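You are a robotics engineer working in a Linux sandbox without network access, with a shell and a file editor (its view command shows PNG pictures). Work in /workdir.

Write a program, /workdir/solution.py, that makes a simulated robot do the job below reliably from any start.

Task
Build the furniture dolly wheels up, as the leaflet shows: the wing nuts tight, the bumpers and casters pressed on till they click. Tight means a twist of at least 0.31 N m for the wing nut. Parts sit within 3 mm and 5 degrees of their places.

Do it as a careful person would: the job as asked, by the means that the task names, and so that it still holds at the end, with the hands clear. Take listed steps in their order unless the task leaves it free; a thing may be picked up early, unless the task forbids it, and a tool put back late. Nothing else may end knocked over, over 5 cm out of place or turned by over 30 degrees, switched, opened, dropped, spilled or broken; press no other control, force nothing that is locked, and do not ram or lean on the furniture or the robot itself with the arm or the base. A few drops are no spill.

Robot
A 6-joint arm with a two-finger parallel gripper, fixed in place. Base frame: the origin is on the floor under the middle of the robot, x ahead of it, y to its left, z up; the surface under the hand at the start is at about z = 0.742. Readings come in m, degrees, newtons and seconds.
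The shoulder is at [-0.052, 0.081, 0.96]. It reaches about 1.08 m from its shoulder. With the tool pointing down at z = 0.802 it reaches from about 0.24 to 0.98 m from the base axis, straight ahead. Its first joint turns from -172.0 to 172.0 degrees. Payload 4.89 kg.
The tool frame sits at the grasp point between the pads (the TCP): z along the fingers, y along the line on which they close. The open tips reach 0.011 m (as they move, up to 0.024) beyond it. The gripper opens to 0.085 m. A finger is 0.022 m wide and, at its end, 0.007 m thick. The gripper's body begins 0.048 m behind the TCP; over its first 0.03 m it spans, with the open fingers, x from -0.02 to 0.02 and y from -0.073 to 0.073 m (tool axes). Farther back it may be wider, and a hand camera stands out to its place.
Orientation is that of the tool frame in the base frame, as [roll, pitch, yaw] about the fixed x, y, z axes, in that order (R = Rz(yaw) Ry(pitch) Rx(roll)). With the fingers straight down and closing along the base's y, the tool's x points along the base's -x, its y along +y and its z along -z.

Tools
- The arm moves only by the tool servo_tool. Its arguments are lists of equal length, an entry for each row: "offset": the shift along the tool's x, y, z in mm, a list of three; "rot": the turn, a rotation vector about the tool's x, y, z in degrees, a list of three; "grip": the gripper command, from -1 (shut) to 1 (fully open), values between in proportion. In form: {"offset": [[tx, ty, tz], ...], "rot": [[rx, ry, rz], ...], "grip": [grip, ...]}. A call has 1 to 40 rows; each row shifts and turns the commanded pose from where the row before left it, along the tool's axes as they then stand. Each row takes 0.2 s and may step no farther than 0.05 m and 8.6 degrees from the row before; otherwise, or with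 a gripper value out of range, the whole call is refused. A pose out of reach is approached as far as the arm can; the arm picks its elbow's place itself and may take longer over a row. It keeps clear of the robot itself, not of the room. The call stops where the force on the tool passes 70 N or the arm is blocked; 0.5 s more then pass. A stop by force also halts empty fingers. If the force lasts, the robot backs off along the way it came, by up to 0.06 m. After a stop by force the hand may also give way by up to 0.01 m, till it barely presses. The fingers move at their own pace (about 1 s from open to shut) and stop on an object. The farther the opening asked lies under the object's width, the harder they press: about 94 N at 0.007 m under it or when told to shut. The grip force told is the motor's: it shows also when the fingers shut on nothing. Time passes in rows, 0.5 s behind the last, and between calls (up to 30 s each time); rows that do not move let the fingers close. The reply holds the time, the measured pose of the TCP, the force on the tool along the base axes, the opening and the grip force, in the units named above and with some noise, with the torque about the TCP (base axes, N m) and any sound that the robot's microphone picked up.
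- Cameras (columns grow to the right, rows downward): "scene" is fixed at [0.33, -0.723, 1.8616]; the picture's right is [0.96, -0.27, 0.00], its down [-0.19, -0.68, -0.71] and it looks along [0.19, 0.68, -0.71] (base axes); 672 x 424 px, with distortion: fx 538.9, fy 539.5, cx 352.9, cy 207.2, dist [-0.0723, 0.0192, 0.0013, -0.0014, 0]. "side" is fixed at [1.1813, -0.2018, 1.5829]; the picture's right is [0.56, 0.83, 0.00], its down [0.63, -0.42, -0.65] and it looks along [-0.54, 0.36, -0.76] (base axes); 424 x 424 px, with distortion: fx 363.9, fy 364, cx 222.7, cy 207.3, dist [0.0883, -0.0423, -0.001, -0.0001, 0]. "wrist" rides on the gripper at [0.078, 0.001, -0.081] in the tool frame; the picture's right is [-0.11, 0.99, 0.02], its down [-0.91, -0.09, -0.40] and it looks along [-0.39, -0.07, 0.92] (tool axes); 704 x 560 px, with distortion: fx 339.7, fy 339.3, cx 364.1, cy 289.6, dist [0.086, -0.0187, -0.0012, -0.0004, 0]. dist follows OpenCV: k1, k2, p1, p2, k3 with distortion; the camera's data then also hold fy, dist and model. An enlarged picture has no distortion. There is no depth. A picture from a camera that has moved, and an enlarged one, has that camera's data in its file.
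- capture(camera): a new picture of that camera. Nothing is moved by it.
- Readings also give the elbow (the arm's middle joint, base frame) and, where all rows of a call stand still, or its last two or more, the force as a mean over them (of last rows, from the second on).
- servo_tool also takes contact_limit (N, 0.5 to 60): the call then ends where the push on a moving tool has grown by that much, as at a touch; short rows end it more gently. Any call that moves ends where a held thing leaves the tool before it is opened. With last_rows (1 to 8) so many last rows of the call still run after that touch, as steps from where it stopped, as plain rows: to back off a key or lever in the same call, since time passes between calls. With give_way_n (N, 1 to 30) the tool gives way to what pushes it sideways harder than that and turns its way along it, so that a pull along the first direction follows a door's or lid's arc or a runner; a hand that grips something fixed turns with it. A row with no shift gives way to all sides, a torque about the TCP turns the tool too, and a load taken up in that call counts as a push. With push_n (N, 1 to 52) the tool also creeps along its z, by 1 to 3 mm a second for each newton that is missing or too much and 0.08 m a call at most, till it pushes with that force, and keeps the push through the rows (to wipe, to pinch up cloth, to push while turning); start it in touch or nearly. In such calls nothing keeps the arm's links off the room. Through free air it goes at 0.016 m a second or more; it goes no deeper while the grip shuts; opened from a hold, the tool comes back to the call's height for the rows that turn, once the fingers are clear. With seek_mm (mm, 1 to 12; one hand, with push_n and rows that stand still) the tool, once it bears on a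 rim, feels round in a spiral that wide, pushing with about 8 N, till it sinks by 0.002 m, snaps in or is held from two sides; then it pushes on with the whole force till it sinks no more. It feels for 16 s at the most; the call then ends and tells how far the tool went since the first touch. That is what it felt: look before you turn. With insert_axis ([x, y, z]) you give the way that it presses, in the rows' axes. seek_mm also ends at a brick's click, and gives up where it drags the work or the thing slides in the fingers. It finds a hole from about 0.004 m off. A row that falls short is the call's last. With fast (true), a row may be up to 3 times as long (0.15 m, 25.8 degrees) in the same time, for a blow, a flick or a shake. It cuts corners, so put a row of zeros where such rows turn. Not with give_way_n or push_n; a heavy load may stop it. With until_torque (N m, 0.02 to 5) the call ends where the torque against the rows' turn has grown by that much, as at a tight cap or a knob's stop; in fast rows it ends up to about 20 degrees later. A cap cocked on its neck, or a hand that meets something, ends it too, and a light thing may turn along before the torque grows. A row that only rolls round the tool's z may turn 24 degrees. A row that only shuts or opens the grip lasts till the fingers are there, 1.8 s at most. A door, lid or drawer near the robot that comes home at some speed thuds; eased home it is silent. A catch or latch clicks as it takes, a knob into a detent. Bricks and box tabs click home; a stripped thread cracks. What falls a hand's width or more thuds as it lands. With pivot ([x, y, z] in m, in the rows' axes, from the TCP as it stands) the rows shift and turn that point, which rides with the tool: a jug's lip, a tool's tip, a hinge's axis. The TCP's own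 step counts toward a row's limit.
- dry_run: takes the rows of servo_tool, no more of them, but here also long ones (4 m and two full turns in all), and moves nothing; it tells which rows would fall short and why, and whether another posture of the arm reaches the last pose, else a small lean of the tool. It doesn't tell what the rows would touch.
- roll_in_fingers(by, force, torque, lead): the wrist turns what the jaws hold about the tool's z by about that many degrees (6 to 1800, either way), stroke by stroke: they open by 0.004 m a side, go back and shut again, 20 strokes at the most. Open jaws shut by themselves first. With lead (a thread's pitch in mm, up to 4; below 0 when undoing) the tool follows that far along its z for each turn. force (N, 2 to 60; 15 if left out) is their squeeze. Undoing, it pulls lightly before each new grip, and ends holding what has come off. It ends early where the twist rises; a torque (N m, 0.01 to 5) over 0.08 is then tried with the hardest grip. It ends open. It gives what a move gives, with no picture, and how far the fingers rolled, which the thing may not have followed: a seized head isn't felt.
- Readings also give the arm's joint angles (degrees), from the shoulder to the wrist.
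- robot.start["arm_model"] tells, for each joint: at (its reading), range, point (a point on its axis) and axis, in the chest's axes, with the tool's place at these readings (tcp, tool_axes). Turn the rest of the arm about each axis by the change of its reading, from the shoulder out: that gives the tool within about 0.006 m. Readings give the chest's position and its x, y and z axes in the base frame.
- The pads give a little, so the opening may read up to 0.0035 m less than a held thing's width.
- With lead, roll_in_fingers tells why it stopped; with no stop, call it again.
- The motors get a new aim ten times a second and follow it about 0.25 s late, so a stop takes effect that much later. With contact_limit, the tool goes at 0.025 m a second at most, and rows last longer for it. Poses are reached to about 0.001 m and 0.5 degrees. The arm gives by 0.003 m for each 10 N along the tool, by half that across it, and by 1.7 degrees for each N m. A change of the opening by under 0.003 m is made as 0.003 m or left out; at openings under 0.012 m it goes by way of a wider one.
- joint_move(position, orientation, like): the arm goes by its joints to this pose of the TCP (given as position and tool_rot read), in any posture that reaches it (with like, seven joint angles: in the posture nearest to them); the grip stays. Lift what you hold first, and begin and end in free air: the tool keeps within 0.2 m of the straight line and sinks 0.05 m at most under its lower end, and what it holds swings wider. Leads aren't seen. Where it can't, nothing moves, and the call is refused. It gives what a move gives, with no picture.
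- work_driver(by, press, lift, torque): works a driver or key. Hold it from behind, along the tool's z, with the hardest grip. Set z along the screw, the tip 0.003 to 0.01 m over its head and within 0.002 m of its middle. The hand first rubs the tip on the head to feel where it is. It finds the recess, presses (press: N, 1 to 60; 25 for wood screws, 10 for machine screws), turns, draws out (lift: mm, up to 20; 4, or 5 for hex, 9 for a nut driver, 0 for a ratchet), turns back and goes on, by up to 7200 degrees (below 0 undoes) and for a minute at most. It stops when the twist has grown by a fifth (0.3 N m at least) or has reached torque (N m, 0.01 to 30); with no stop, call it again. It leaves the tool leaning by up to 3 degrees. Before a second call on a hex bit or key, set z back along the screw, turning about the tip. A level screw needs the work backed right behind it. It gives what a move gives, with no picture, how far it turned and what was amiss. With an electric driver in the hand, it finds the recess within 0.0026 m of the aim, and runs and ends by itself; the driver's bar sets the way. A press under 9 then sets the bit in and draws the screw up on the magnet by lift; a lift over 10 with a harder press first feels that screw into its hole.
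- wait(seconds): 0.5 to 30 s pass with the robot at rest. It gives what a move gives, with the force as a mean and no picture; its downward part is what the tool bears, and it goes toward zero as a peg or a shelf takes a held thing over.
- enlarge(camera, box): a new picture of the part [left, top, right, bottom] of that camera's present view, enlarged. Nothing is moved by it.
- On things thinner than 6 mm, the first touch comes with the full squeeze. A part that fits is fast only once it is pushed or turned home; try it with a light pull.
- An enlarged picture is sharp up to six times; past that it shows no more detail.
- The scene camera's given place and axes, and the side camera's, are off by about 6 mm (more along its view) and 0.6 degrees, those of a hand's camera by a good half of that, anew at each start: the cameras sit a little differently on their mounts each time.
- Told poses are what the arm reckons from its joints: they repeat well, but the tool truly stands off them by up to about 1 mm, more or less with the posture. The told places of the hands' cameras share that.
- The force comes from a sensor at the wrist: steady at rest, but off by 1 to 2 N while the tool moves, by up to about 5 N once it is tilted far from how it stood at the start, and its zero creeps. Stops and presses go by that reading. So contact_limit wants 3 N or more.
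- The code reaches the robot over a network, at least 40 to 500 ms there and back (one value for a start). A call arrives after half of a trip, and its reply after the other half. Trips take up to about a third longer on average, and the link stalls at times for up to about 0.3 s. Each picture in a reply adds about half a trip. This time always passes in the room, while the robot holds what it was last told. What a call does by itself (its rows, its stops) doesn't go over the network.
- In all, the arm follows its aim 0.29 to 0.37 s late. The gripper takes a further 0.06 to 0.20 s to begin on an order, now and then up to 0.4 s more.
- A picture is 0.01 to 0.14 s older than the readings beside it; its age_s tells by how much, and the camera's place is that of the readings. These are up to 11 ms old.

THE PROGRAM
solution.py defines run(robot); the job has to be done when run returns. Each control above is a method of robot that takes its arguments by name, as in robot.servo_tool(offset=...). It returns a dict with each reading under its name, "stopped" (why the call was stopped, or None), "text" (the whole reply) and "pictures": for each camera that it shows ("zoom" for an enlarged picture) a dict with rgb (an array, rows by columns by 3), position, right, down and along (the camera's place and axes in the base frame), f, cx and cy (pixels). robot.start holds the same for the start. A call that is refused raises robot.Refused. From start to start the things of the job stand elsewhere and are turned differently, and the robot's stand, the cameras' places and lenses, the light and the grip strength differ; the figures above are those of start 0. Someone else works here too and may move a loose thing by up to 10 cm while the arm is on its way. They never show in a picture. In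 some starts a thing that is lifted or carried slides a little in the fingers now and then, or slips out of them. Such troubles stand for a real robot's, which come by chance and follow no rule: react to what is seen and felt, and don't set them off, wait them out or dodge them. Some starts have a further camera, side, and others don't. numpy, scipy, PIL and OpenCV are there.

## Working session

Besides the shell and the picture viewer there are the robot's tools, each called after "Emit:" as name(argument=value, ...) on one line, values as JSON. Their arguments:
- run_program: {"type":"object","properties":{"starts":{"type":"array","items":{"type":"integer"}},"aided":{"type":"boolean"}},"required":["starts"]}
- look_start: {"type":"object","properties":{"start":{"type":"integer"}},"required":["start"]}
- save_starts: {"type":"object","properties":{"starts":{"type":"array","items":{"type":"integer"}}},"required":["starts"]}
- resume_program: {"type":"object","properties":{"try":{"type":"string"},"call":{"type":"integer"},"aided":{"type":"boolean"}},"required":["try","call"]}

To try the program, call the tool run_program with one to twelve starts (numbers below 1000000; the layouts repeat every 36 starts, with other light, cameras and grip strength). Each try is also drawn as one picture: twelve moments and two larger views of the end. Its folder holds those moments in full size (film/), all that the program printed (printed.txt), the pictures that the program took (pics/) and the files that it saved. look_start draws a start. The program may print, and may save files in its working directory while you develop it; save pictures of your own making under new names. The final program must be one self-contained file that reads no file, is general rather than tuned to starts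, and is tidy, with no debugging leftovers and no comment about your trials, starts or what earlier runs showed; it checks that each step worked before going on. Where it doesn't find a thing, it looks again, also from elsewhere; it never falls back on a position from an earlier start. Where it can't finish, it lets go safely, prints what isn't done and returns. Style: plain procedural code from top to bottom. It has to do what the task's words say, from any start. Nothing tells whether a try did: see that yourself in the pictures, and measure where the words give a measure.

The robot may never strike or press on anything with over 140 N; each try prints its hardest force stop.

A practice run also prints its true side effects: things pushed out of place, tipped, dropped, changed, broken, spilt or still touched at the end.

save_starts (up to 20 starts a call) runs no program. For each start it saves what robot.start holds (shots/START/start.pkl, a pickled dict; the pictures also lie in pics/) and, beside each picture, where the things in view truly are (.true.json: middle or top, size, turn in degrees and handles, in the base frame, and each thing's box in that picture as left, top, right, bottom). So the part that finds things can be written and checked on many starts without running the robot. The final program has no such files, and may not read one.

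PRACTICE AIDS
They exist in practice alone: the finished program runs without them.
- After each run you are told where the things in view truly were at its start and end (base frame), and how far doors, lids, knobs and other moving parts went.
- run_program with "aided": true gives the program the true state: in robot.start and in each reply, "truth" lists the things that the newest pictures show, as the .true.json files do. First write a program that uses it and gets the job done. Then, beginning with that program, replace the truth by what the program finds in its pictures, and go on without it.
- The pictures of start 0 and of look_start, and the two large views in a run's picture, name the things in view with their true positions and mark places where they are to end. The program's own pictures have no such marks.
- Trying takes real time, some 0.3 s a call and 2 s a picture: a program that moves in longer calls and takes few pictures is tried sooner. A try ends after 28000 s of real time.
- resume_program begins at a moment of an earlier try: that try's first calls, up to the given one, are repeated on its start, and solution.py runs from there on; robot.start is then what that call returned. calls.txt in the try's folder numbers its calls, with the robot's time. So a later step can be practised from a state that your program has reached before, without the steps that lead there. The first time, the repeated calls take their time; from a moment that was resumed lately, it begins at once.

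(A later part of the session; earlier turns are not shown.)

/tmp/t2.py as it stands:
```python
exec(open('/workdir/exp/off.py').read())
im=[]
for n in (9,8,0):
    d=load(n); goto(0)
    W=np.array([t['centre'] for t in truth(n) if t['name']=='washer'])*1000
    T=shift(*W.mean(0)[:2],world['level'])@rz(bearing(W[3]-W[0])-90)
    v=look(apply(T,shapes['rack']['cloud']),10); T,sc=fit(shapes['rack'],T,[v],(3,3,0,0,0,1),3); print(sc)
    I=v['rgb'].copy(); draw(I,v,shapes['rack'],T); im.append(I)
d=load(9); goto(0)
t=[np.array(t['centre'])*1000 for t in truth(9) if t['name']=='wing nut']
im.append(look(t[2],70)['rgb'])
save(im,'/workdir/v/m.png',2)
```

```bash
cd /workdir && cat src/h_work.py
```

```text
# ---------------------------------------------------------------- taking and putting down

def confirm(part, views):
    """Looks at a part again from where the hand is; with earlier views its height and lean are fitted too."""
    kind, name = part["kind"], shown(part["kind"], part["T"])
    pivot = centre(name, part["T"])
    yaws = {"batten": (0, 1, -1), "nut": (0, 10, -10), "caster": (0, 6, -6)}.get(kind, (0,))
    if views:
        view = screened(look(cloud(name, part["T"]), 6), pivot, shapes[name]["radius"], things(part))
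        T, _ = fit(shapes[name], part["T"], views + [view], (3, 3, 3, 3, 3, 5), 2.5)
        if abs(centre(name, T)[2] - pivot[2]) < 3.5 and between(T[2, :3], part["T"][2, :3]) < 4:
            T, _ = fit(shapes[name], part["T"], [view], (3, 3, 0, 0, 0, 5))
        score = agreement(shapes[name], T, [view])
    else:
        T, score, view = pin_down(name, [turned(part["T"], UP * yaw, pivot) for yaw in yaws], 10, things(part))
        score = agreement(shapes[name], T, [view])
    log("confirm", kind, at(T) - at(part["T"]), rotvec(T @ inv(part["T"])), score)  #D
    if score < LIKELY:
        lose(part)
        raise Setback("the %s is not where it was seen" % kind)
    if kind in ("bumper", "washer"):
        T = T @ rz(-bearing((inv(part["T"]) @ T)[:3, 0]))
    part.update(T=T, score=max(score, part["score"]))
    return views + [view]


def pick(part, plan):
    """Brings the open fingers round a part, looking at it twice on the way, shuts them and lifts it."""
    kind, grip, width = part["kind"], plan["grip"], plan["width"]
    travel(backed(part["T"] @ grip, HOVER))
    set_fingers(plan["opening"])
    views = confirm(part, [])
    above = apply(inv(grip), shapes[kind]["cloud"])[:, 2].min()
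    go(backed(part["T"] @ grip, min(HOVER - 20, tip_depth(width) - above + 12)))
    confirm(part, views)
    if elbow_room(part["T"] @ grip, plan["opening"], obstacles(part)) < 0.3:
        raise Setback("there is no room for the fingers")
    lose(part)
    if feel(part["T"] @ grip, 6, 5) and norm(at(arm["T"]) - at(part["T"] @ grip)) > 2.5:
        raise Setback("the fingers met something beside the %s" % kind)
    set_fingers(width - 6 if kind == "washer" else 0)
    log("gripped", kind, arm["gap"], width, arm["squeeze"], at(arm["T"]) - at(part["T"] @ grip))  #D
    if not (arm["opening"] + 2 if plan["seat"] is None else width - 4) < arm["gap"] < width + 3:
        raise Setback("the fingers did not shut on the %s" % kind)
    shape, view = shapes[shown(kind, part["T"])], look(cloud(kind, part["T"]), 6)
    T = shift(*view["tool"][:3, 1] * (inv(grip) - inv(view["tool"]) @ part["T"])[1, 3]) @ part["T"]
    lean, skews = (3, (0, 9, -9, 18, -18)) if kind == "caster" or part["askew"] else (0, (0,))
    T, score = max((fit(shape, turned(T, UP * skew, at(T)), [view], (2, 2, 0, lean, lean, 5)) for skew in skews),
                   key=lambda result: result[1])
    seen, score = fit(shape, T, [view], (3, 1, 3, 3, 5, 5), axes=view["tool"])
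    log("in hand", at(T) - at(part["T"]), rotvec(T @ inv(part["T"])), at(seen) - at(T), rotvec(seen @ inv(T)), score)  #D
    if score < LIKELY:
        plan["seat"] = None
    arm["held"] = dict(part, grip=inv(view["tool"]) @ T, seen=inv(view["tool"]) @ seen, score=score, width=width, swing=0)
    if part["askew"] and feel(raised(arm["aim"], 15), 6):
        let_go()
        raise Setback("the %s is caught" % kind)
    del world["lost"]
    go(raised(view["tool"], 22 + STEM * (shown(kind, T) != kind)), step=15)


def swung(angle):
    """A caster turned about its axle; held by the wheel, its fork hangs so."""
    return turned(np.eye(4), [0, angle, 0], shapes["caster"]["middle"])


def check_grip():
    """Sees whether the held part has slid in the fingers, and follows it."""
    held = arm["held"]
    kind, shape = held["kind"], shapes[held["kind"]]
    by_wheel = kind == "caster" and held["width"] > 40
    view = look(cloud(kind, arm["T"] @ held["grip"]), 10 + 10 * by_wheel)
    view["screens"] = view["screens"][:1]
    tool, slack, pads = view["tool"], (3, 1, 3, 3, 5, 5), [0, 0, tip_depth(held["width"]) - 6]

    def best(starts):
        return max((fit(shape, start, [view], slack, 2.5, tool) for start in starts), key=lambda result: result[1])

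    swings = [swung(angle) for angle in (range(-40, 41, 4) if by_wheel else [0])]
    T, score = best(tool @ held["seen"] @ swing for swing in swings)
    if score < held["score"] - 0.12:
        other, _ = best(tool @ shift(x, 0, z) @ turned(held["seen"], [0, pitch, 0], pads) for x, z, pitch in
                        itertools.product((0, 3, -3, 6, -6, 10, -10), (0, 4, 8, -4), (0, 9, -9, 20, -20)))
        T, score = max(best(other @ swing for swing in swings), (T, score + 0.03), key=lambda result: result[1])
    # The distance from the lens is the least sure measure; take it so that the slide is the most nearly downward.
    ray, moved = unit(centre(kind, T) - at(eye_of(view))), centre(kind, T) - centre(kind, tool @ held["seen"])
    doubt = 40 / shape["radius"]
    seen = inv(tool) @ shift(*-ray * np.clip(moved[:2] @ ray[:2] / (ray[:2] @ ray[:2]), -doubt, doubt)) @ T
    if kind in ("bumper", "washer"):
        seen = seen @ rz(-bearing((inv(held["seen"]) @ seen)[:3, 0]))
    if by_wheel:
        held["swing"] = rotvec(inv(held["seen"]) @ seen)[1]
        seen = seen @ swung(-held["swing"])
    slide = seen @ inv(held["seen"])
    log("check grip", at(seen) - at(held["seen"]), rotvec(slide), score, arm["gap"], held["swing"])  #D
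    if score < LIKELY or abs(arm["gap"] - held["width"]) > 4.5:
        raise Setback("the %s has turned in the fingers" % kind)
    if norm(centre(kind, seen) - centre(kind, held["seen"])) > 0.7 or norm(rotvec(slide)) > (0.4 if kind == "batten" else 2):
        held.update(grip=slide @ held["grip"], seen=seen)


def let_go():
    """Opens the fingers and backs out."""
    held, arm["held"] = arm["held"], None
    set_fingers(held["width"] + 12)
    go(backed(arm["aim"], HOVER))


def put_aside():
    """Lays the held part on a free spot and looks how it has come to lie."""
    held = arm["held"]
    kind, grip = held["kind"], inv(held["grip"])
    spots = free_spots(dict(held, T=arm["T"] @ held["grip"]))
    goal = best_goal(tipped(kind, spots, grip), grip, held["width"] + 12, obstacles())
    if goal is None:
        raise Setback("there is no room to lay the %s down" % kind)
    log("aside", at(inv(world["deck"]) @ goal), goal[2, :3], posture(goal @ grip)[0])  #D
    travel(raised(goal, 30) @ grip)
    feel(raised(goal, -2.5) @ grip, 4, 4)
    let_go()
    look_round(kind, at(goal), 80)


# ---------------------------------------------------------------- fitting the parts

def free_seats(kind):
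    """The places that still lack this kind of part, as poses on the deck."""
    seats = [shift(*np.array(place) * world["scale"]) for place in SEATS[kind]]
    return [seat for seat in seats if not any(name == kind and apart(at(T), at(seat)) < 5 for name, T in world["built"])]


def check_deck():
    """Fits the dolly to what the camera sees from here; tells whether it is still about where it was."""
    view = screened(look(), at(world["deck"]), 300, [(part["kind"], part["T"]) for part in world["loose"]])
    T, score = fit(shapes["dolly"], world["deck"], [view], (3, 3, 1, 0.4, 0.4, 1.5), 5)
    moved, near = T @ inv(world["deck"]), np.r_[at(arm["T"])[:2], world["level"] + BATTEN_TOP]
    log("check deck", apply(moved, near) - near, rotvec(moved), score)  #D
    if score > 0.6:    # the deck lies flat: what the fit lifts or tilts is the arm's error
        world["deck"] = shift(*(apply(moved, near) - near)[:2], 0) @ turned(world["deck"], rotvec(moved) * UP, near)
    return score > 0.6


def find_deck_again():
    travel(hand(at(world["deck"]) + [0, 0, 400], outward(at(world["deck"]))))
    guesses = [world["deck"] @ rz(yaw) for yaw in range(-60, 61, 2)]
    found = [pin_down("dolly", [T @ rz(yaw / 2) for yaw in range(-3, 4)], 15)
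             for T in search(shapes["dolly"], guesses, look(), 160) + [world["deck"]]]
    T, score, _ = max(found, key=lambda result: result[1])
    log("deck again", at(T) - at(world["deck"]), score)  #D
    if score < 0.6:
        raise Setback("the deck is not to be seen")
    world["deck"] = T


def line_up(seat):
    """Carries the held part over a seat, and measures the pin, bolts or socket that it is to go on."""
    held = arm["held"]
    kind, s = held["kind"], world["scale"]
    name, doubt = {"bumper": ("pin", 2.5), "caster": ("socket", 6)}.get(kind, ("bolt", 2.5))
    marks = [shift(seat[0, 3] + x * s, seat[1, 3], 0) for x in ((BOLT[0], -BOLT[0]) if kind == "batten" else (0,))]
    for again in (False, True):
        if again:
            find_deck_again()
        above, others = raised(world["deck"] @ seat, ENTRY[kind] * s + 20) @ inv(held["grip"]), obstacles()
        ahead = rz(bearing(above[:3, 1]) - 90)
        stands = [shift(*apply(ahead, way)) @ above for way in
                  ((0, 0, 0), (30, 0, 5), (0, 45, 10), (0, -45, 10), (55, 0, 30), (0, 55, 60), (0, -55, 60), (0, 0, 70))]
        stands = [T for T in stands if clearance(T, arm["gap"], others, load=True) > 8] or [above]
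        points = np.vstack([cloud(name, world["deck"] @ mark @ shift(4 * x, 4 * y, 0)) for mark in marks for x, y in CORNERS])
        travel(max(stands, key=lambda T: in_sight(sight(T), points).mean()))
        check_grip()
        if not check_deck() and not again:
            continue
        found = [pin_down(name, [world["deck"] @ mark], doubt + 0.5) for mark in marks]
        ways = [at(T) - at(world["deck"] @ mark) for mark, (T, score, _) in zip(marks, found) if score > LIKELY]
        log("marks", [(at(T) - at(world["deck"] @ mark)).round(1).tolist() + [round(float(score), 2)] for mark, (T, score, _) in zip(marks, found)])  #D
        if ways and norm(np.mean(ways, axis=0)) < doubt:
            world["deck"] = shift(*np.mean(ways, axis=0)) @ world["deck"]
            return


def wiggle(home, radius):
    """Bears lightly on the held part and moves it in a small circle over its home, so that it finds its way."""
    middle = raised(home, arm["T"][2, 3] - home[2, 3] - 2)
    send([shift(*apply(rz(angle), [radius, 0, 0])) @ middle for angle in range(0, 451, 30)] + [middle] * 2, loaded=True)


def slide_on(seat):
    """Lowers the held part onto a seat, as far as it goes without force."""
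    held = arm["held"]
    kind, entry = held["kind"], ENTRY[held["kind"]] * world["scale"]
    for attempt in range(3):
        line_up(seat)
        T, short = world["deck"] @ seat, stop_short(kind, inv(held["grip"]), held["width"])
        home = T @ inv(held["grip"])
        over = shift(*apply(T, -entry * UP) - apply(T @ swung(held["swing"]), -entry * UP)) @ home
        go(raised(over, entry + 18), raised(over, entry + 4))
        if held["swing"]:    # the stem's tip goes into the socket's mouth, and the caster is righted about it
            feel(raised(over, entry - 3), 8)
            log("tip in", at(arm["T"]) - at(over), arm["force"])  #D
            feel(raised(home, entry - 4), 10)
            log("righted", at(arm["T"]) - at(home), arm["force"])  #D
        for radius in (0, 0.9, 1.8):
            if radius:
                wiggle(home, radius)
            feel(raised(home, short - 1), 8 if kind in ("batten", "caster") else 5, 4 if kind == "batten" else 2)
            left = arm["T"][2, 3] - home[2, 3]
            log("slid on", at(arm["T"]) - at(home), entry, short, arm["force"])  #D
            if left < (entry - 2 + 0.4 * (attempt + radius) if kind == "nut" else short + 2.5):
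                return
        go(raised(arm["aim"], entry + 18 - left))
    raise Setback("the %s does not go on" % kind)


def press():
    """Presses straight down, harder and harder, till it has clicked, and eases off again."""
    start = T = arm["aim"]
    send([start] * 3, loaded=True)
    zero = arm["force"]
    for wanted in (22, 34, 46, 54, 60, 64, 67):
        force = arm["force"] - zero
        T = shift(*0.15 * force[:2], -0.42 * (wanted - force[2])) @ T
        if arm["clicked"] or send(path(arm["aim"], T, 4) + [T] * 3, loaded=True)["stopped"]:
            break
        log("press", wanted, arm["force"] - zero, at(arm["T"]) - at(start), arm["clicked"])  #D
    go(placed(start, at(arm["T"])), step=8, loaded=True)


def press_bumper(T):
    """Presses on a bumper that sits on its pin, with the shut fingertips."""
    top = hand(at(T) + (16 * world["scale"] + tip_depth(0)) * UP, outward(at(T)))
    set_fingers(0)
    go(raised(top, 20))
    if feel(raised(top, -4), 5):
        press()


def press_caster(T):
    """Takes a caster that stands loose in its socket by the fork, turns it along the batten and presses it home."""
    s = world["scale"]
    home = placed(world["deck"], at(T))
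    by_fork = [pinch(np.array([5, 0, 28]) * s, heading, 0, 28 * s, 10) for heading in (0, 180)]
    grip = min(by_fork, key=lambda G: max(abs(wrist_roll(P @ G)) for P in (T, home)))
    travel(backed(T @ grip, HOVER))
    set_fingers(28 * s + 16)
    if feel(T @ grip, 6, 5) and norm(at(arm["T"]) - at(T @ grip)) > 2.5:
        raise Setback("the fingers met something beside the caster")
    set_fingers(0)
    if not -4 < arm["gap"] - 28 * s < 3:
        raise Setback("the fingers did not shut on the caster")
    rough = wrist_roll(T @ grip) - wrist_roll(home @ grip)
    angle = rough + wrap(rotvec(home @ grip @ inv(arm["aim"]))[2] - rough)
    send([turned(arm["aim"], a * UP, at(T)) for a in np.linspace(0, angle, int(abs(angle) / 7) + 2)])
    press()
    set_fingers(28 * s + 16)


def wrist_roll(T):
    return posture(T)[0][3]


def rolled(T, roll):
    return T @ rz(roll - wrist_roll(T))


def roll_rows(roll):
    """Rows that only roll the wrist, to this angle."""
    way = roll - wrist_roll(arm["aim"])
    return [arm["aim"] @ rz(angle) for angle in np.linspace(0, way, int(abs(way) / 23) + 2)[1:]]


def start_thread():
    """Turns the held nut, lightly pressed, about the bolt, so that the thread takes it."""
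    start, axis = raised(arm["aim"], -2), at(arm["T"] @ arm["held"]["grip"])
    way = min(165 - wrist_roll(start), 200)
    angles = np.linspace(0, way, int(abs(way) / 7) + 2)
    send([raised(turned(start, -UP * angle, axis), -angle / 270) for angle in angles], loaded=True, until_torque=0.3)
    log("thread", way, start[2, 3] + 2 - arm["T"][2, 3], arm["force"], arm["twist"])  #D


def screw_down(T, seat):
    """Spins a started nut down, with the fingers as a loose fork round its wings, and tightens it."""
    s = world["scale"]
    fork, wide = 19 * s + 4, 42 * s + 10
    low = hand(at(world["deck"] @ seat) + (tip_depth(fork) + 4 * s) * UP, bearing(T[:3, 0]))
    low = rolled(low, max(wrap(wrist_roll(low) + 101, 180) - 101, -160))
    go(raised(low, 45))
    set_fingers(wide)
    if feel(low, 6, 5):
        raise Setback("the fingers met something beside the nut")
    set_fingers(fork)
    for _ in range(18):
        if "torque" in (send(roll_rows(30), until_torque=0.2)["stopped"] or ""):
            tight = tighten()
            set_fingers(wide)
            return tight
        log("stroke", at(arm["T"]) - at(low), arm["force"], arm["twist"], arm["gap"], wrist_roll(arm["T"]))  #D
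        rows = [arm["aim"]] + roll_rows(-160) + [rolled(low, -160)] * 2
        send(rows, [wide] * (len(rows) - 1) + [fork])
    set_fingers(wide)
    return False


def tighten():
    """Grips the nut and turns it in small steps till the twist is there, bearing down so that the deck stays put."""
    start = arm["aim"] @ rz(-3)
    send([start] * 3)
    zero, twists = arm["twist"], [0.0]
    set_fingers(0, loaded=True)
    for angle in np.arange(0, min(165 - wrist_roll(start), 120), 3):
        send([raised(start @ rz(angle), -7)] * 3, loaded=True)
        twists.append(arm["twist"] - zero)
        log("tighten", angle, wrist_roll(arm["T"]), at(arm["T"]) - at(start), arm["force"], twists[-1], arm["gap"])  #D
        if min(twists[-2:]) > 1.7 * TIGHT:
            break
    send([arm["T"]] * 2, loaded=True)
    return min(twists[-2:]) > 1.7 * TIGHT


def on_seat(kind, seat):
    """Looks down on a seat; gives the pose of the part that is on it, or None."""
    name, place = shown(kind, seat), at(world["deck"] @ seat)
    travel(hand(place + (shapes[name]["cloud"][:, 2].max() + (130 if kind == "batten" else 60)) * UP, outward(place)))
    set_fingers(OPEN)
    if not check_deck():
        find_deck_again()
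        raise Setback("the deck has moved")
    yaws = {"nut": range(0, 180, 12), "caster": range(0, 360, 10)}.get(kind, [0])
    home = raised(world["deck"] @ seat, {"nut": 4, "caster": 1, "bumper": 1}.get(kind, 0))
    others = [(other, T) for other, T in things() if apart(at(T), at(home)) > 5]
    T, score, view = pin_down(name, [home @ rz(yaw) for yaw in yaws], 6, others)
    if kind == "nut":
        ray = centre(name, T) - at(eye_of(view))
        T = shift(*ray * ((at(home) - at(T))[:2] @ ray[:2]) / (ray[:2] @ ray[:2])) @ T
    if kind in ("nut", "caster"):
        T, score = fit(shapes[name], T, [view], (0.3, 0.3, 3, 1, 1, 5) if kind == "nut" else (3, 3, 0, 5, 5, 5))
    log("on seat", kind, at(T) - at(world["deck"] @ seat), rotvec(inv(home) @ T), score)  #D
    return T if score > LIKELY and apart(at(T), at(home)) < 3 and abs(T[2, 3] - home[2, 3]) < 8 else None


def fasten(kind):
    """Makes the part on the seat in work fast, and lists it as built; tells whether a part was there.

    A caster that has only been stood up in another socket is listed as loose.
    """
    seat = world["in work"]
    for _ in range(4):
        T = on_seat(kind, seat)
        if T is None:
            return False
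        if apart(at(seat), at(free_seats(kind)[0])) > 1:
            return bool(add_part(kind, T, 1.0))
        fast = {"bumper": arm["clicked"], "caster": arm["clicked"], "nut": world["tight"]}.get(kind, True)
        if fast and T[2, 3] - (world["deck"] @ seat)[2, 3] < 3:
            add_built(kind, placed(inv(world["deck"]) @ T, at(seat)))
            return True
        if kind == "bumper":
            press_bumper(T)
        elif kind == "nut":
            world["tight"] = screw_down(T, seat)
        else:
            press_caster(T)
        go(backed(arm["aim"], HOVER))
    raise Setback("the %s does not go home" % kind)
```

```bash
cd /workdir && cat src/i_main.py debug.py; cat exp/rp.py; cat exp/t9.py; cat lg.sh; cat pm.py
```

```text
# ---------------------------------------------------------------- the job

NEAR_STATIONS = [(azimuth, 620, 260) for azimuth in (-33, 0, 33)]
MORE_STATIONS = ([(azimuth, 800, 130) for azimuth in (-48, -24, 0, 24, 48)]
                 + [(azimuth, 560, 130) for azimuth in (45, 15, -15, -45)])
SEARCHES = ((NEAR_STATIONS, False), (NEAR_STATIONS, True), (MORE_STATIONS, False), (MORE_STATIONS, True))


def beside(kind, T, gap):
    """The loose parts that come within gap of a part in this pose, seen from above."""
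    tree = KDTree(cloud(kind, T)[:, :2])
    return [part for part in world["loose"] if tree.query(cloud(part["kind"], part["T"])[:, :2])[0].min() < gap]


def next_move(kind, seat):
    """The part to take next and the plan for it: one that is in the way, else one of the kind; looks again for those."""
    for stations, thorough in (([], False),) + SEARCHES:
        survey(stations, [kind], thorough)
        parts = [part for part in world["loose"] if part["kind"] == kind]
        parts.sort(key=lambda part: (part["T"][2, 2] < 0.98, apart(at(part["T"]), arm["base"])))
        neighbours = [other for part in parts for other in beside(kind, part["T"], 40) if other["kind"] != kind]
        strays = [part for part in beside("deck", world["deck"], 3) if part["T"][2, 3] > world["level"] + 15]
        for part in beside(kind, world["deck"] @ seat, 6) + strays + parts + neighbours:
            plan = plan_move(part, seat if part["kind"] == kind else None)
            log("plan", part["kind"], at(inv(world["deck"]) @ part["T"]).round(), *((plan["width"], plan["room"], plan["cost"], posture(part["T"] @ plan["grip"])[0].round(), plan["seat"] is not None and posture(world["deck"] @ plan["seat"] @ plan["grip"])[0].round()) if plan else [None]))  #D
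            if plan:
                return part, plan
    return None, None


def mount(kind, seat):
    """One attempt to fill a seat; a part that lies badly is only moved. Tells whether there was anything to try."""
    if "in work" not in world:
        if "lost" in world:
            look_round(*world.pop("lost"))
        part, plan = next_move(kind, seat)
        if not plan:
            return False
        world["tried"].append(part["T"] @ plan["grip"])
        pick(part, plan)
        world["tried"].clear()
        if plan["seat"] is None:
            put_aside()
            return True
        world["in work"], world["tight"], arm["clicked"] = plan["seat"], False, False
        slide_on(plan["seat"])
        if kind == "nut":
            start_thread()
        if kind == "caster" and plan["grip"][2, 2] < -0.99:
            press()
        let_go()
    done = fasten(kind)
    seat = world.pop("in work")
    if not done:
        world.setdefault("lost", (kind, at(world["deck"] @ seat)))
        raise Setback("the %s is not on its place" % kind)
    world.pop("lost", None)
    return True


def free_hand():
    """After a setback: lays down what is still held and brings the open hand into free air."""
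    try:
        if arm["held"]:
            world.pop("in work", None)
            return put_aside()
    except Setback:
        held, arm["held"] = arm["held"], None
        if held:
            feel(placed(arm["aim"], np.r_[at(arm["aim"])[:2], world["level"] + 25]), 4, 5)
            world["lost"] = held["kind"], at(arm["T"] @ held["grip"])
    set_fingers(arm["gap"] + 12)
    if clearance(arm["aim"], OPEN, obstacles(), floor=30) < 30:
        feel(drawn_in(raised(arm["aim"], HOVER), 0), 15, 5)


def explore():
    if not find_deck():
        raise Setback("the deck is not to be seen")
    find_leaflet()
    for stations, thorough in SEARCHES[:2]:
        survey(stations, list(SEATS), thorough)
    world["table"] = cv2.convexHull(obstacles()[:, :2].astype(np.float32))


def build():
    for kind in SEATS:
        for _ in range(30):
            if not free_seats(kind):
                break
            checkpoint()  #D
            try:
                if not mount(kind, free_seats(kind)[0]):
                    print("No %s is found that the hand can take." % kind)
                    return
            except Setback as setback:
                print("Trying again: %s." % setback)
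                free_hand()
        if free_seats(kind):
            raise Setback("too many attempts with the %ss" % kind)


def run(robot):
    wake(robot)
    try:
        explore()
        build()
    except (Setback, robot.Refused) as setback:
        print("Giving up: %s." % setback)
    try:
        if "deck" in world:
            free_hand()
            travel(lookout(outward(at(world["deck"])), 500, 150))
    except (Setback, robot.Refused) as setback:
        print("The hand stays where it is: %s." % setback)
    left = ["%d x %s" % (count, kind) for kind in SEATS
            if (count := len(SEATS[kind]) - [name for name, _ in world["built"]].count(kind))]
    print("Not done: " + ", ".join(left) + "." if left else "The dolly is built.")


import pickle, time, builtins, traceback
RESUME = None
DBG = dict(calls=0, file=None, t0=time.time())
def log(*a):
    np.set_printoptions(precision=1, suppress=True, linewidth=200)
    if DBG["file"] is None: DBG["file"] = open("log.txt", "w")
    builtins.print("%d %.0fs" % (DBG["calls"], arm.get("clock", 0)), *[round(float(x), 2) if isinstance(x, (float, np.floating)) else x for x in a], flush=True, file=DBG["file"])
def print(*a):
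    log("##", *a); builtins.print(DBG["calls"], a[0].replace("Trying again: ", "")[:44], flush=True)
    DBG["setbacks"] = DBG.get("setbacks", 0) + 1
    if DBG["setbacks"] == LIMIT: raise Setback("debug limit")
LIMIT = 9
class Counted:
    def __init__(s, robot): s.r = robot; s.start = robot.start; s.Refused = robot.Refused
    def __getattr__(s, name):
        def call(**k):
            reply = getattr(s.r, name)(**k); DBG["calls"] += 1
            return reply
        return call
def checkpoint():
    log("checkpoint", "real %.0f cpu %.0f" % (time.time() - DBG["t0"], time.process_time()))
    pickle.dump(dict(arm={k: v for k, v in arm.items() if k != "robot"} | dict(lens=dict(arm["lens"], rgb=np.zeros(arm["lens"]["rgb"].shape[:2] + (0,)))), world=world, calls=DBG["calls"]), open("ck%d.pkl" % DBG["calls"], "wb"))
_run = run
def run(robot):
    global wake, explore
    if RESUME:
        def wake(robot):
            d = pickle.load(open(RESUME, "rb")); arm.update(clicked=False); arm.update(d["arm"], robot=robot); world.update(d["world"]); DBG["calls"] = d["calls"]
            build_shapes(world["scale"]); upgrade()
        def explore(): pass
    try:
        _run(Counted(robot))
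    except Exception:
        log(traceback.format_exc()); raise
    finally:
        checkpoint()

def upgrade():
    for k, v in {"tried": [], "rack score": 0.7, "bench": world["deck"]}.items(): world.setdefault(k, v)
    for p in world["loose"]: p.setdefault("askew", False)
    if "lost" in world and not isinstance(world["lost"], tuple): world["lost"] = next(k for k in SEATS if free_seats(k)), world["lost"]
    world.setdefault("tight", False)
    world.setdefault("empty", [])
    built, world["built"] = world["built"], []
    for k, T in built: add_built(k, T)
exec(open('/workdir/exp/off.py').read())
import os,re
def log(*a): print(*a)
def picmap(run):
    R=f'/workdir/runs/{run}'
    calls=[int(l.split()[0]) for l in open(R+'/calls.txt') if 'enlarge' in l]
    files=sorted(glob.glob(R+'/pics/*_zoom.png'),key=lambda f:int(os.path.basename(f).split('_')[0]))
    return dict(zip(calls[len(calls)-len(files):],files))
def ck(run,call=10**6):
    cs=sorted(int(re.findall(r'ck(\d+)',f)[0]) for f in glob.glob(f'/workdir/runs/{run}/ck*.pkl')); c=max([c for c in cs if c<=call] or cs[:1])
    d=pickle.load(open(f'/workdir/runs/{run}/ck{c}.pkl','rb')); arm.clear(); world.clear(); arm.update(d['arm']); world.update(d['world']); build_shapes(world['scale']); upgrade(); return c
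def picture(run,call):
    f=picmap(run)[call]; p=json.load(open(f[:-3]+'json')); p['rgb']=cv2.imread(f)[...,::-1].copy(); return p
def pview(run,call):
    p=picture(run,call); return sight(told_pose(p)@inv(arm['mount']),p)
exec(open('/workdir/exp/rp.py').read())
for run,kind,c,p in (('021_start3','nut',908,(313,167)),('021_start3','nut',905,(313,167)),('021_start3','nut',902,(313,167)),('021_start14','caster',270,(184,-137)),('021_start12','caster',775,(-137,-52)),('021_start14','washer',549,(239,55)),('021_start12','batten',345,(-276,57))):
    ck(run,c); arm['gap']=85; arm['held']=None
    world['loose']=[q for q in world['loose'] if apart(centre(q['kind'],q['T']),apply(world['deck'],[*p,0]))>30 and not q['askew']]
    cs=[k for k in picmap(run) if k<=c]; c=cs[-1] if kind!='batten' else [k for k in cs if pview(run,k)['f']<400][-1]
    v=pview(run,c); E=eye_of(v); d=E[:3,:3]@np.r_[(v['size']/2-v['centre'])/v['f'],1]; mid=at(E)+d*(world['level']-E[2,3])/d[2]
    t=time.time(); H=hunt(kind,v,mid,95 if kind=='nut' else 140,heights_round(mid))
    print(run,c,p,apply(inv(world['deck']),mid).round(),[(apply(inv(world['deck']),centre(kind,T)).round().tolist(),round(float(s),2),round(float(T[2,2]),2)) for T,s in H[:4]],round(time.time()-t))
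#!/bin/bash
# lg.sh run from to
awk -v a=$2 -v b=$3 '$1>=a && $1<=b' /workdir/runs/$1/log.txt | grep -v -e stroke -e checkpoint | sed 's/; the commanded pose.*\x27\]/]/; s/  */ /g' | cut -c1-${4:-150}
import sys; exec(open('/workdir/exp/rp.py').read())
# pm.py cols scale run call call ... [run call ...]
cols,sc=int(sys.argv[1]),float(sys.argv[2]); ims=[]
for a in sys.argv[3:]:
    if '_' in a: run=a; M=picmap(run); continue
    cs=[c for c in M if int(a.split('-')[0])<=c<=int(a.split('-')[-1])]
    for c in cs:
        im=cv2.resize(cv2.imread(M[c])[...,::-1],None,fx=sc,fy=sc,interpolation=cv2.INTER_AREA); cv2.putText(im,f'{run[4:]} {c}',(4,14),0,0.5,(255,255,0),1); ims.append(im)
save(ims,'/workdir/v/a.png',cols)
```

View /workdir/start0/pics/000_scene.png

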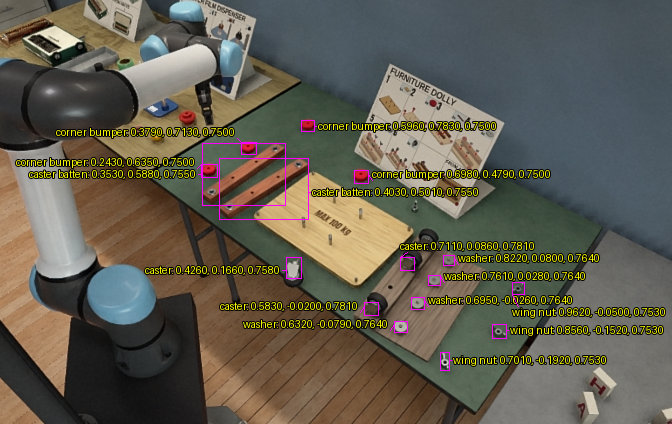

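```bash
cd /workdir && cat exp/off.py; ls exp runs | head -120; cat exp/t2.py; tail -40 solution.py
```

```text
import pickle,glob,json,sys,time
for f in sorted(glob.glob('/workdir/src/[a-z]_*.py')): exec(compile(open(f).read(),f,'exec'))
np.set_printoptions(precision=2,suppress=True,linewidth=170)
sys.path.insert(0,'/workdir')
DATA={int(p.split('start')[1].split('/')[0]):p for p in sorted(glob.glob('/workdir/runs/01[2-4]_start*/data.pkl'))}
cur={}
def load(n):
    d=pickle.load(open(DATA[n],'rb')); arm.clear(); arm.update(d['arm']); world.clear(); world.update(d['world']); build_shapes(world['scale'])
    for V in d['V']: V['big']['rgb']=cv2.imdecode(V['big']['jpg'],1)
    cur.update(d=d,V=d['V'][1],n=n); return d
def truth(n):
    th={}
    for f in glob.glob(f'/workdir/shots/{n}/pics/*.true.json'):
        for t in json.load(open(f))['things']: th[tuple(t['centre'])]=t
    return list(th.values())
class Fake:
    def enlarge(s,camera,box):
        V=cur['V']; B=V['big']; L=arm['lens']; k=704/(box[2]-box[0]); H=round((box[3]-box[1])*k)
        f=L['f']*k; cx=(L['cx']-box[0])*k; cy=(L['cy']-box[1])*k; q=f/B['f']
        src=B['rgb'] if q>0.7 else cv2.GaussianBlur(B['rgb'],(0,0),0.45/q)
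        rgb=V['wide']['rgb'] if k<1.01 else cv2.warpAffine(src,np.array([[q,0,cx-.5-q*B['centre'][0]],[0,q,cy-.5-q*B['centre'][1]]]),(704,H))
        T=V['wide']['told']
        return dict(pictures=dict(zoom=dict(rgb=rgb,f=f,cx=cx,cy=cy,position=at(T)/1000,right=T[:3,0],down=T[:3,1],along=T[:3,2])))
def goto(k):
    cur['V']=cur['d']['V'][k]; arm['T']=arm['aim']=cur['V']['T']; arm['robot']=Fake()
def draw(img,view,shape,T,col=(255,255,0)):
    p,_,_=outline(shape,T,at(eye_of(view)))
    for u,v in pixels(view,p): cv2.circle(img,(int(u*8+.5),int(v*8+.5)),4,col,-1,cv2.LINE_AA,3)
def save(imgs,out,cols):
    h=max(i.shape[0] for i in imgs); w=max(i.shape[1] for i in imgs); M=np.zeros((h*((len(imgs)+cols-1)//cols),w*cols,3),np.uint8)
    for k,i in enumerate(imgs): M[k//cols*h:k//cols*h+i.shape[0],k%cols*w:k%cols*w+i.shape[1]]=i
    cv2.imwrite(out,M[...,::-1])

def upgrade():
    for k, v in {"tried": [], "rack score": 0.7, "bench": world["deck"]}.items(): world.setdefault(k, v)
    for p in world["loose"]: p.setdefault("askew", False)
    if "lost" in world and not isinstance(world["lost"], tuple): world["lost"] = next(k for k in SEATS if free_seats(k)), world["lost"]
    world.setdefault("tight", False)
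    world.setdefault("empty", [])
    built, world["built"] = world["built"], []
    for k, T in built: add_built(k, T)
exp:
ba.py
dims.py
dv.py
e1.py
e2.py
e3.py
e4.py
e5.py
e6.py
e7.py
e8.py
e9.py
lib0.py
miss.py
off.py
rp.py
t1.py
t2.py
t3.py
t5.py
t6.py
t7.py
t8.py
t9.py
vt.py
x0.py

runs:
002_start0
003_start0
004_start0
005_start0
006_start0
007_start0
008_start0
009_start0
010_start0
011_start0
012_start0
012_start1
012_start14
012_start7
013_start0
013_start10
013_start2
013_start3
013_start4
013_start5
013_start6
013_start8
013_start9
014_start0
014_start2
015_start0
016_start1
016_start10
016_start11
016_start12
016_start13
016_start3
016_start4
016_start5
016_start6
016_start7
016_start8
016_start9
017_start10
018_start5
019_start4
020_start10
021_start1
021_start12
021_start14
021_start15
021_start16
021_start17
021_start18
021_start3
021_start5
021_start6
021_start8
021_start9
023_start14
024_start14
025_start14
exec(open('/workdir/exp/off.py').read())
def log(*a): pass
for n in sys.argv[1:]:
    d=pickle.load(open(f'/workdir/v/w{n}.pkl' if n.isdigit() else n,'rb')); arm.clear(); world.clear(); arm.update(d['arm']); world.update(d['world']); build_shapes(world['scale']); upgrade()
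    print('start',n)
    for kind in SEATS:
        for part in sorted([p for p in world['loose'] if p['kind']==kind],key=lambda p:(p['score']<SURE,p["T"][2, 2] < 0.98)):
            seats=free_seats(kind)
            if not seats: break
            t=time.time(); plan=plan_move(part,seats[0]); t1=time.time()-t
            if plan is None: print(kind,at(inv(world['deck'])@part['T']),'NO PLAN'); continue
            G=part['T']@plan['grip']; arm['gap']=85; r1=route(arm['aim'],backed(G,HOVER),obstacles()); forget(part); r2=0
            S=seats[0] if plan['seat'] is None else plan['seat']
            if plan['seat'] is not None:
                arm['held']=dict(part,grip=inv(plan['grip'])); arm['gap']=plan['width']
                B=raised(world['deck']@S,ENTRY[kind]+20)@plan['grip']; r2=route(raised(G,22+21*(kind=='caster')),B,obstacles()); arm['held']=None; arm['aim']=raised(B,60)
            world['built'].append((kind,S))
            print(kind,at(inv(world['deck'])@part['T']).round(),'up%.1f'%part['T'][2,2],'cost %.1f room %.1f'%(plan['cost'],plan['room']),posture(G)[0].round(),'FETCH' if plan['seat'] is None else posture(world['deck']@S@plan['grip'])[0].round(),[r and round(max(T[2,3] for T in r)-world['level']) for r in (r1,r2)],'%.1f %.1f s'%(t1,time.time()-t-t1))
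        log(traceback.format_exc()); raise
    finally:
        checkpoint()

def upgrade():
    for k, v in {"tried": [], "rack score": 0.7, "bench": world["deck"]}.items(): world.setdefault(k, v)
    for p in world["loose"]: p.setdefault("askew", False)
    if "lost" in world and not isinstance(world["lost"], tuple): world["lost"] = next(k for k in SEATS if free_seats(k)), world["lost"]
    world.setdefault("tight", False)

def build():
    look_round(*world.pop("lost"))
    part, plan = next_move("washer", free_seats("washer")[0])
    width = plan["width"]
    head = bearing(world["rack"][:3, 0])
    def GG(tilt=0): return low_pinch(at(part["T"]), head, tilt, width) if tilt else pinch(at(part["T"]), head, 0, width, 0)
    travel(backed(GG(), HOVER))
    for tilt, down, steps in ((0, 0, (3, -0.5)), (0, 0, (2.5, -1)), (0, 10, (1, -2.5)), (0, 20, (1, -2.5)), (0, 20, (-6,)), (0, 20, (-32,)), (0, 0, (-32,)),
                              (25, 0, (2, -1.5)), (25, 4, (0, -4)), (25, 12, (0, -4)), (45, 0, (2, -1.5)), (45, 4, (0, -4)), (45, 12, (0, -4))):
      try:
        set_fingers(width + 6)
        go(backed(GG(tilt), HOVER))
        views = confirm(part, [])
        G = GG(tilt)
        go(raised(G, 8), rest=3); f0 = arm["force"]
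        feel(raised(G, -5), 4, 1.5)
        send([raised(arm["aim"], -down)] * 3, loaded=True)
        log("MODE", tilt, down, steps, at(arm["T"]) - at(G), arm["force"] - f0, arm["gap"])
        for st in steps:
            set_fingers(width + st, loaded=True)
            send([arm["aim"]] * 3, loaded=True)
            log("shut", st, at(arm["T"]) - at(G), arm["force"] - f0, arm["gap"] - width, arm["squeeze"])
        go(raised(G, 8), rest=5, loaded=True, step=4)
        log("lifted", arm["gap"] - width, arm["squeeze"])
        look(cloud("washer", part["T"]), 12)
        go(raised(G, 1), rest=1, loaded=True)
        set_fingers(width + 6)
        go(backed(G, HOVER))
      except Setback as e:
        log("setback", e)
```

```bash
cd /workdir && grep -e MODE -e shut -e lifted -e setback runs/025_start14/log.txt | tail -26 | cut -c1-130; echo; grep -h "gripped washer" runs/021_start{1,5,9}/log.txt | cut -c1-100; echo; grep -e lead -e inspect -e leaflet runs/021_start8/log.txt | cut -c1-110 | head -30
```

```text
670 1650s shut -32 [-0.1  0.3  2.9] [-0.5  0.3  7. ] -32.26 33.3
671 1651s lifted -32.26 34.8
681 1663s MODE 25 0 (2, -1.5) [ 0.3 -0.2 -0.6] [-0.6  0.1  0.5] 38.0
683 1666s shut 2 [ 0.1 -0.2 -0.3] [-0.9  0.4  1.1] 1.74 0.1
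685 1668s shut -1.5 [ 0.1 -0.2  0.3] [-0.4 -0.   2.5] -2.26 1.6
686 1671s lifted -2.26 1.1
696 1682s MODE 25 4 (0, -4) [ 0.1 -0.  -0.4] [-1.2 -1.3  7.7] 38.0
698 1684s shut 0 [ 0.5  0.4 -0. ] [-0.6 -0.6  9. ] 0.54 0.0
700 1687s shut -4 [-0.1 -0.3  0.3] [-1.5 -1.3 10. ] -2.26 16.0
701 1689s lifted -2.26 40.4
711 1700s MODE 25 12 (0, -4) [ 0.7  0.8 -0.8] [-1.7 -1.7 21.1] 39.2
713 1704s shut 0 [0.5 1.1 0.2] [-0.3 -0.7  1. ] 0.54 0.5
715 1706s shut -4 [0.9 1.7 0.5] [-0.5 -0.4  2.3] -2.26 5.3
716 1708s lifted -3.86 0.1
726 1719s MODE 45 0 (2, -1.5) [ 0.5  0.1 -0.5] [-0.1 -0.2  0.9] 38.0
728 1722s shut 2 [ 0.4  0.1 -0.2] [-0.3  0.2  1.4] 1.74 0.5
730 1725s shut -1.5 [ 0.4  0.2 -0. ] [-0.4 -0.1  1.2] -1.06 0.1
731 1727s lifted -1.06 0.0
741 1738s MODE 45 4 (0, -4) [-0.1  0.  -0.4] [-0.9 -1.4  7.7] 38.4
743 1741s shut 0 [ 0.1  0.9 -0.2] [0.4 1.7 9.4] 0.54 0.8
745 1743s shut -4 [ 0.1  0.8 -0. ] [-1.  -2.1 10.5] -2.66 16.2
746 1746s lifted -2.66 20.7
756 1758s MODE 45 12 (0, -4) [-0.2  0.8 -0.5] [-2.9 -2.6 23.2] 36.9
758 1760s shut 0 [-0.4  1.  -0.1] [-4.3 -1.4 24.2] -1.46 3.1
760 1763s shut -4 [-0.4  1.1 -0. ] [-1.1  0.  24.9] -2.66 20.1
761 1766s lifted -2.66 19.7

332 494s gripped washer 30.4 30.49 42.7 [-0.4  0.6  0.3]
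353 530s gripped washer 28.7 30.49 29.0 [ 0.2 -0.4  0.5]
374 564s gripped washer 28.0 30.49 26.0 [ 0.2 -0.3  0.3]
395 595s gripped washer 28.3 30.49 29.9 [-0.   0.3 -0.3]
306 366s gripped washer 30.0 30.73 62.4 [-0.1  0.6 -0.4]
327 395s gripped washer 28.3 30.73 39.7 [-0.1 -0.1 -0.2]
348 424s gripped washer 29.6 30.73 49.7 [-0.7 -0.   0.4]
369 452s gripped washer 30.0 30.73 52.9 [0.1 0.2 0.9]
365 595s gripped washer 28.4 30.83 32.9 [-0.2  0.3 -0.5]
386 628s gripped washer 29.3 30.83 49.0 [ 0.4 -0.2 -0. ]
407 661s gripped washer 29.3 30.83 50.9 [-0.4  0.1 -0.6]
428 693s gripped washer 29.7 30.83 50.6 [-0.3  0.6 -0.5]

31 45s leaflet 0.2 [-55. 265.   0.] -12.0
144 90s lead caster 0.68
150 110s inspect caster [470.5 230.6  14.8] 0.84 True [[0.26, 0.05, 0.96, 1068.53], [0.96, -0.01, -0.26, 48.1]
246 771s lead caster 0.61
252 1014s inspect caster [ 25.2 161.4  28.5] 0.88 True [[0.96, 0.05, 0.29, 809.6], [0.29, -0.02, -0.96, 436.23
252 1014s lead caster 0.59
258 1049s inspect caster [-90.1 260.   79.2] 0.63 True [[-0.54, -0.8, -0.27, 891.09], [0.43, 0.02, -0.9, 606.7
```

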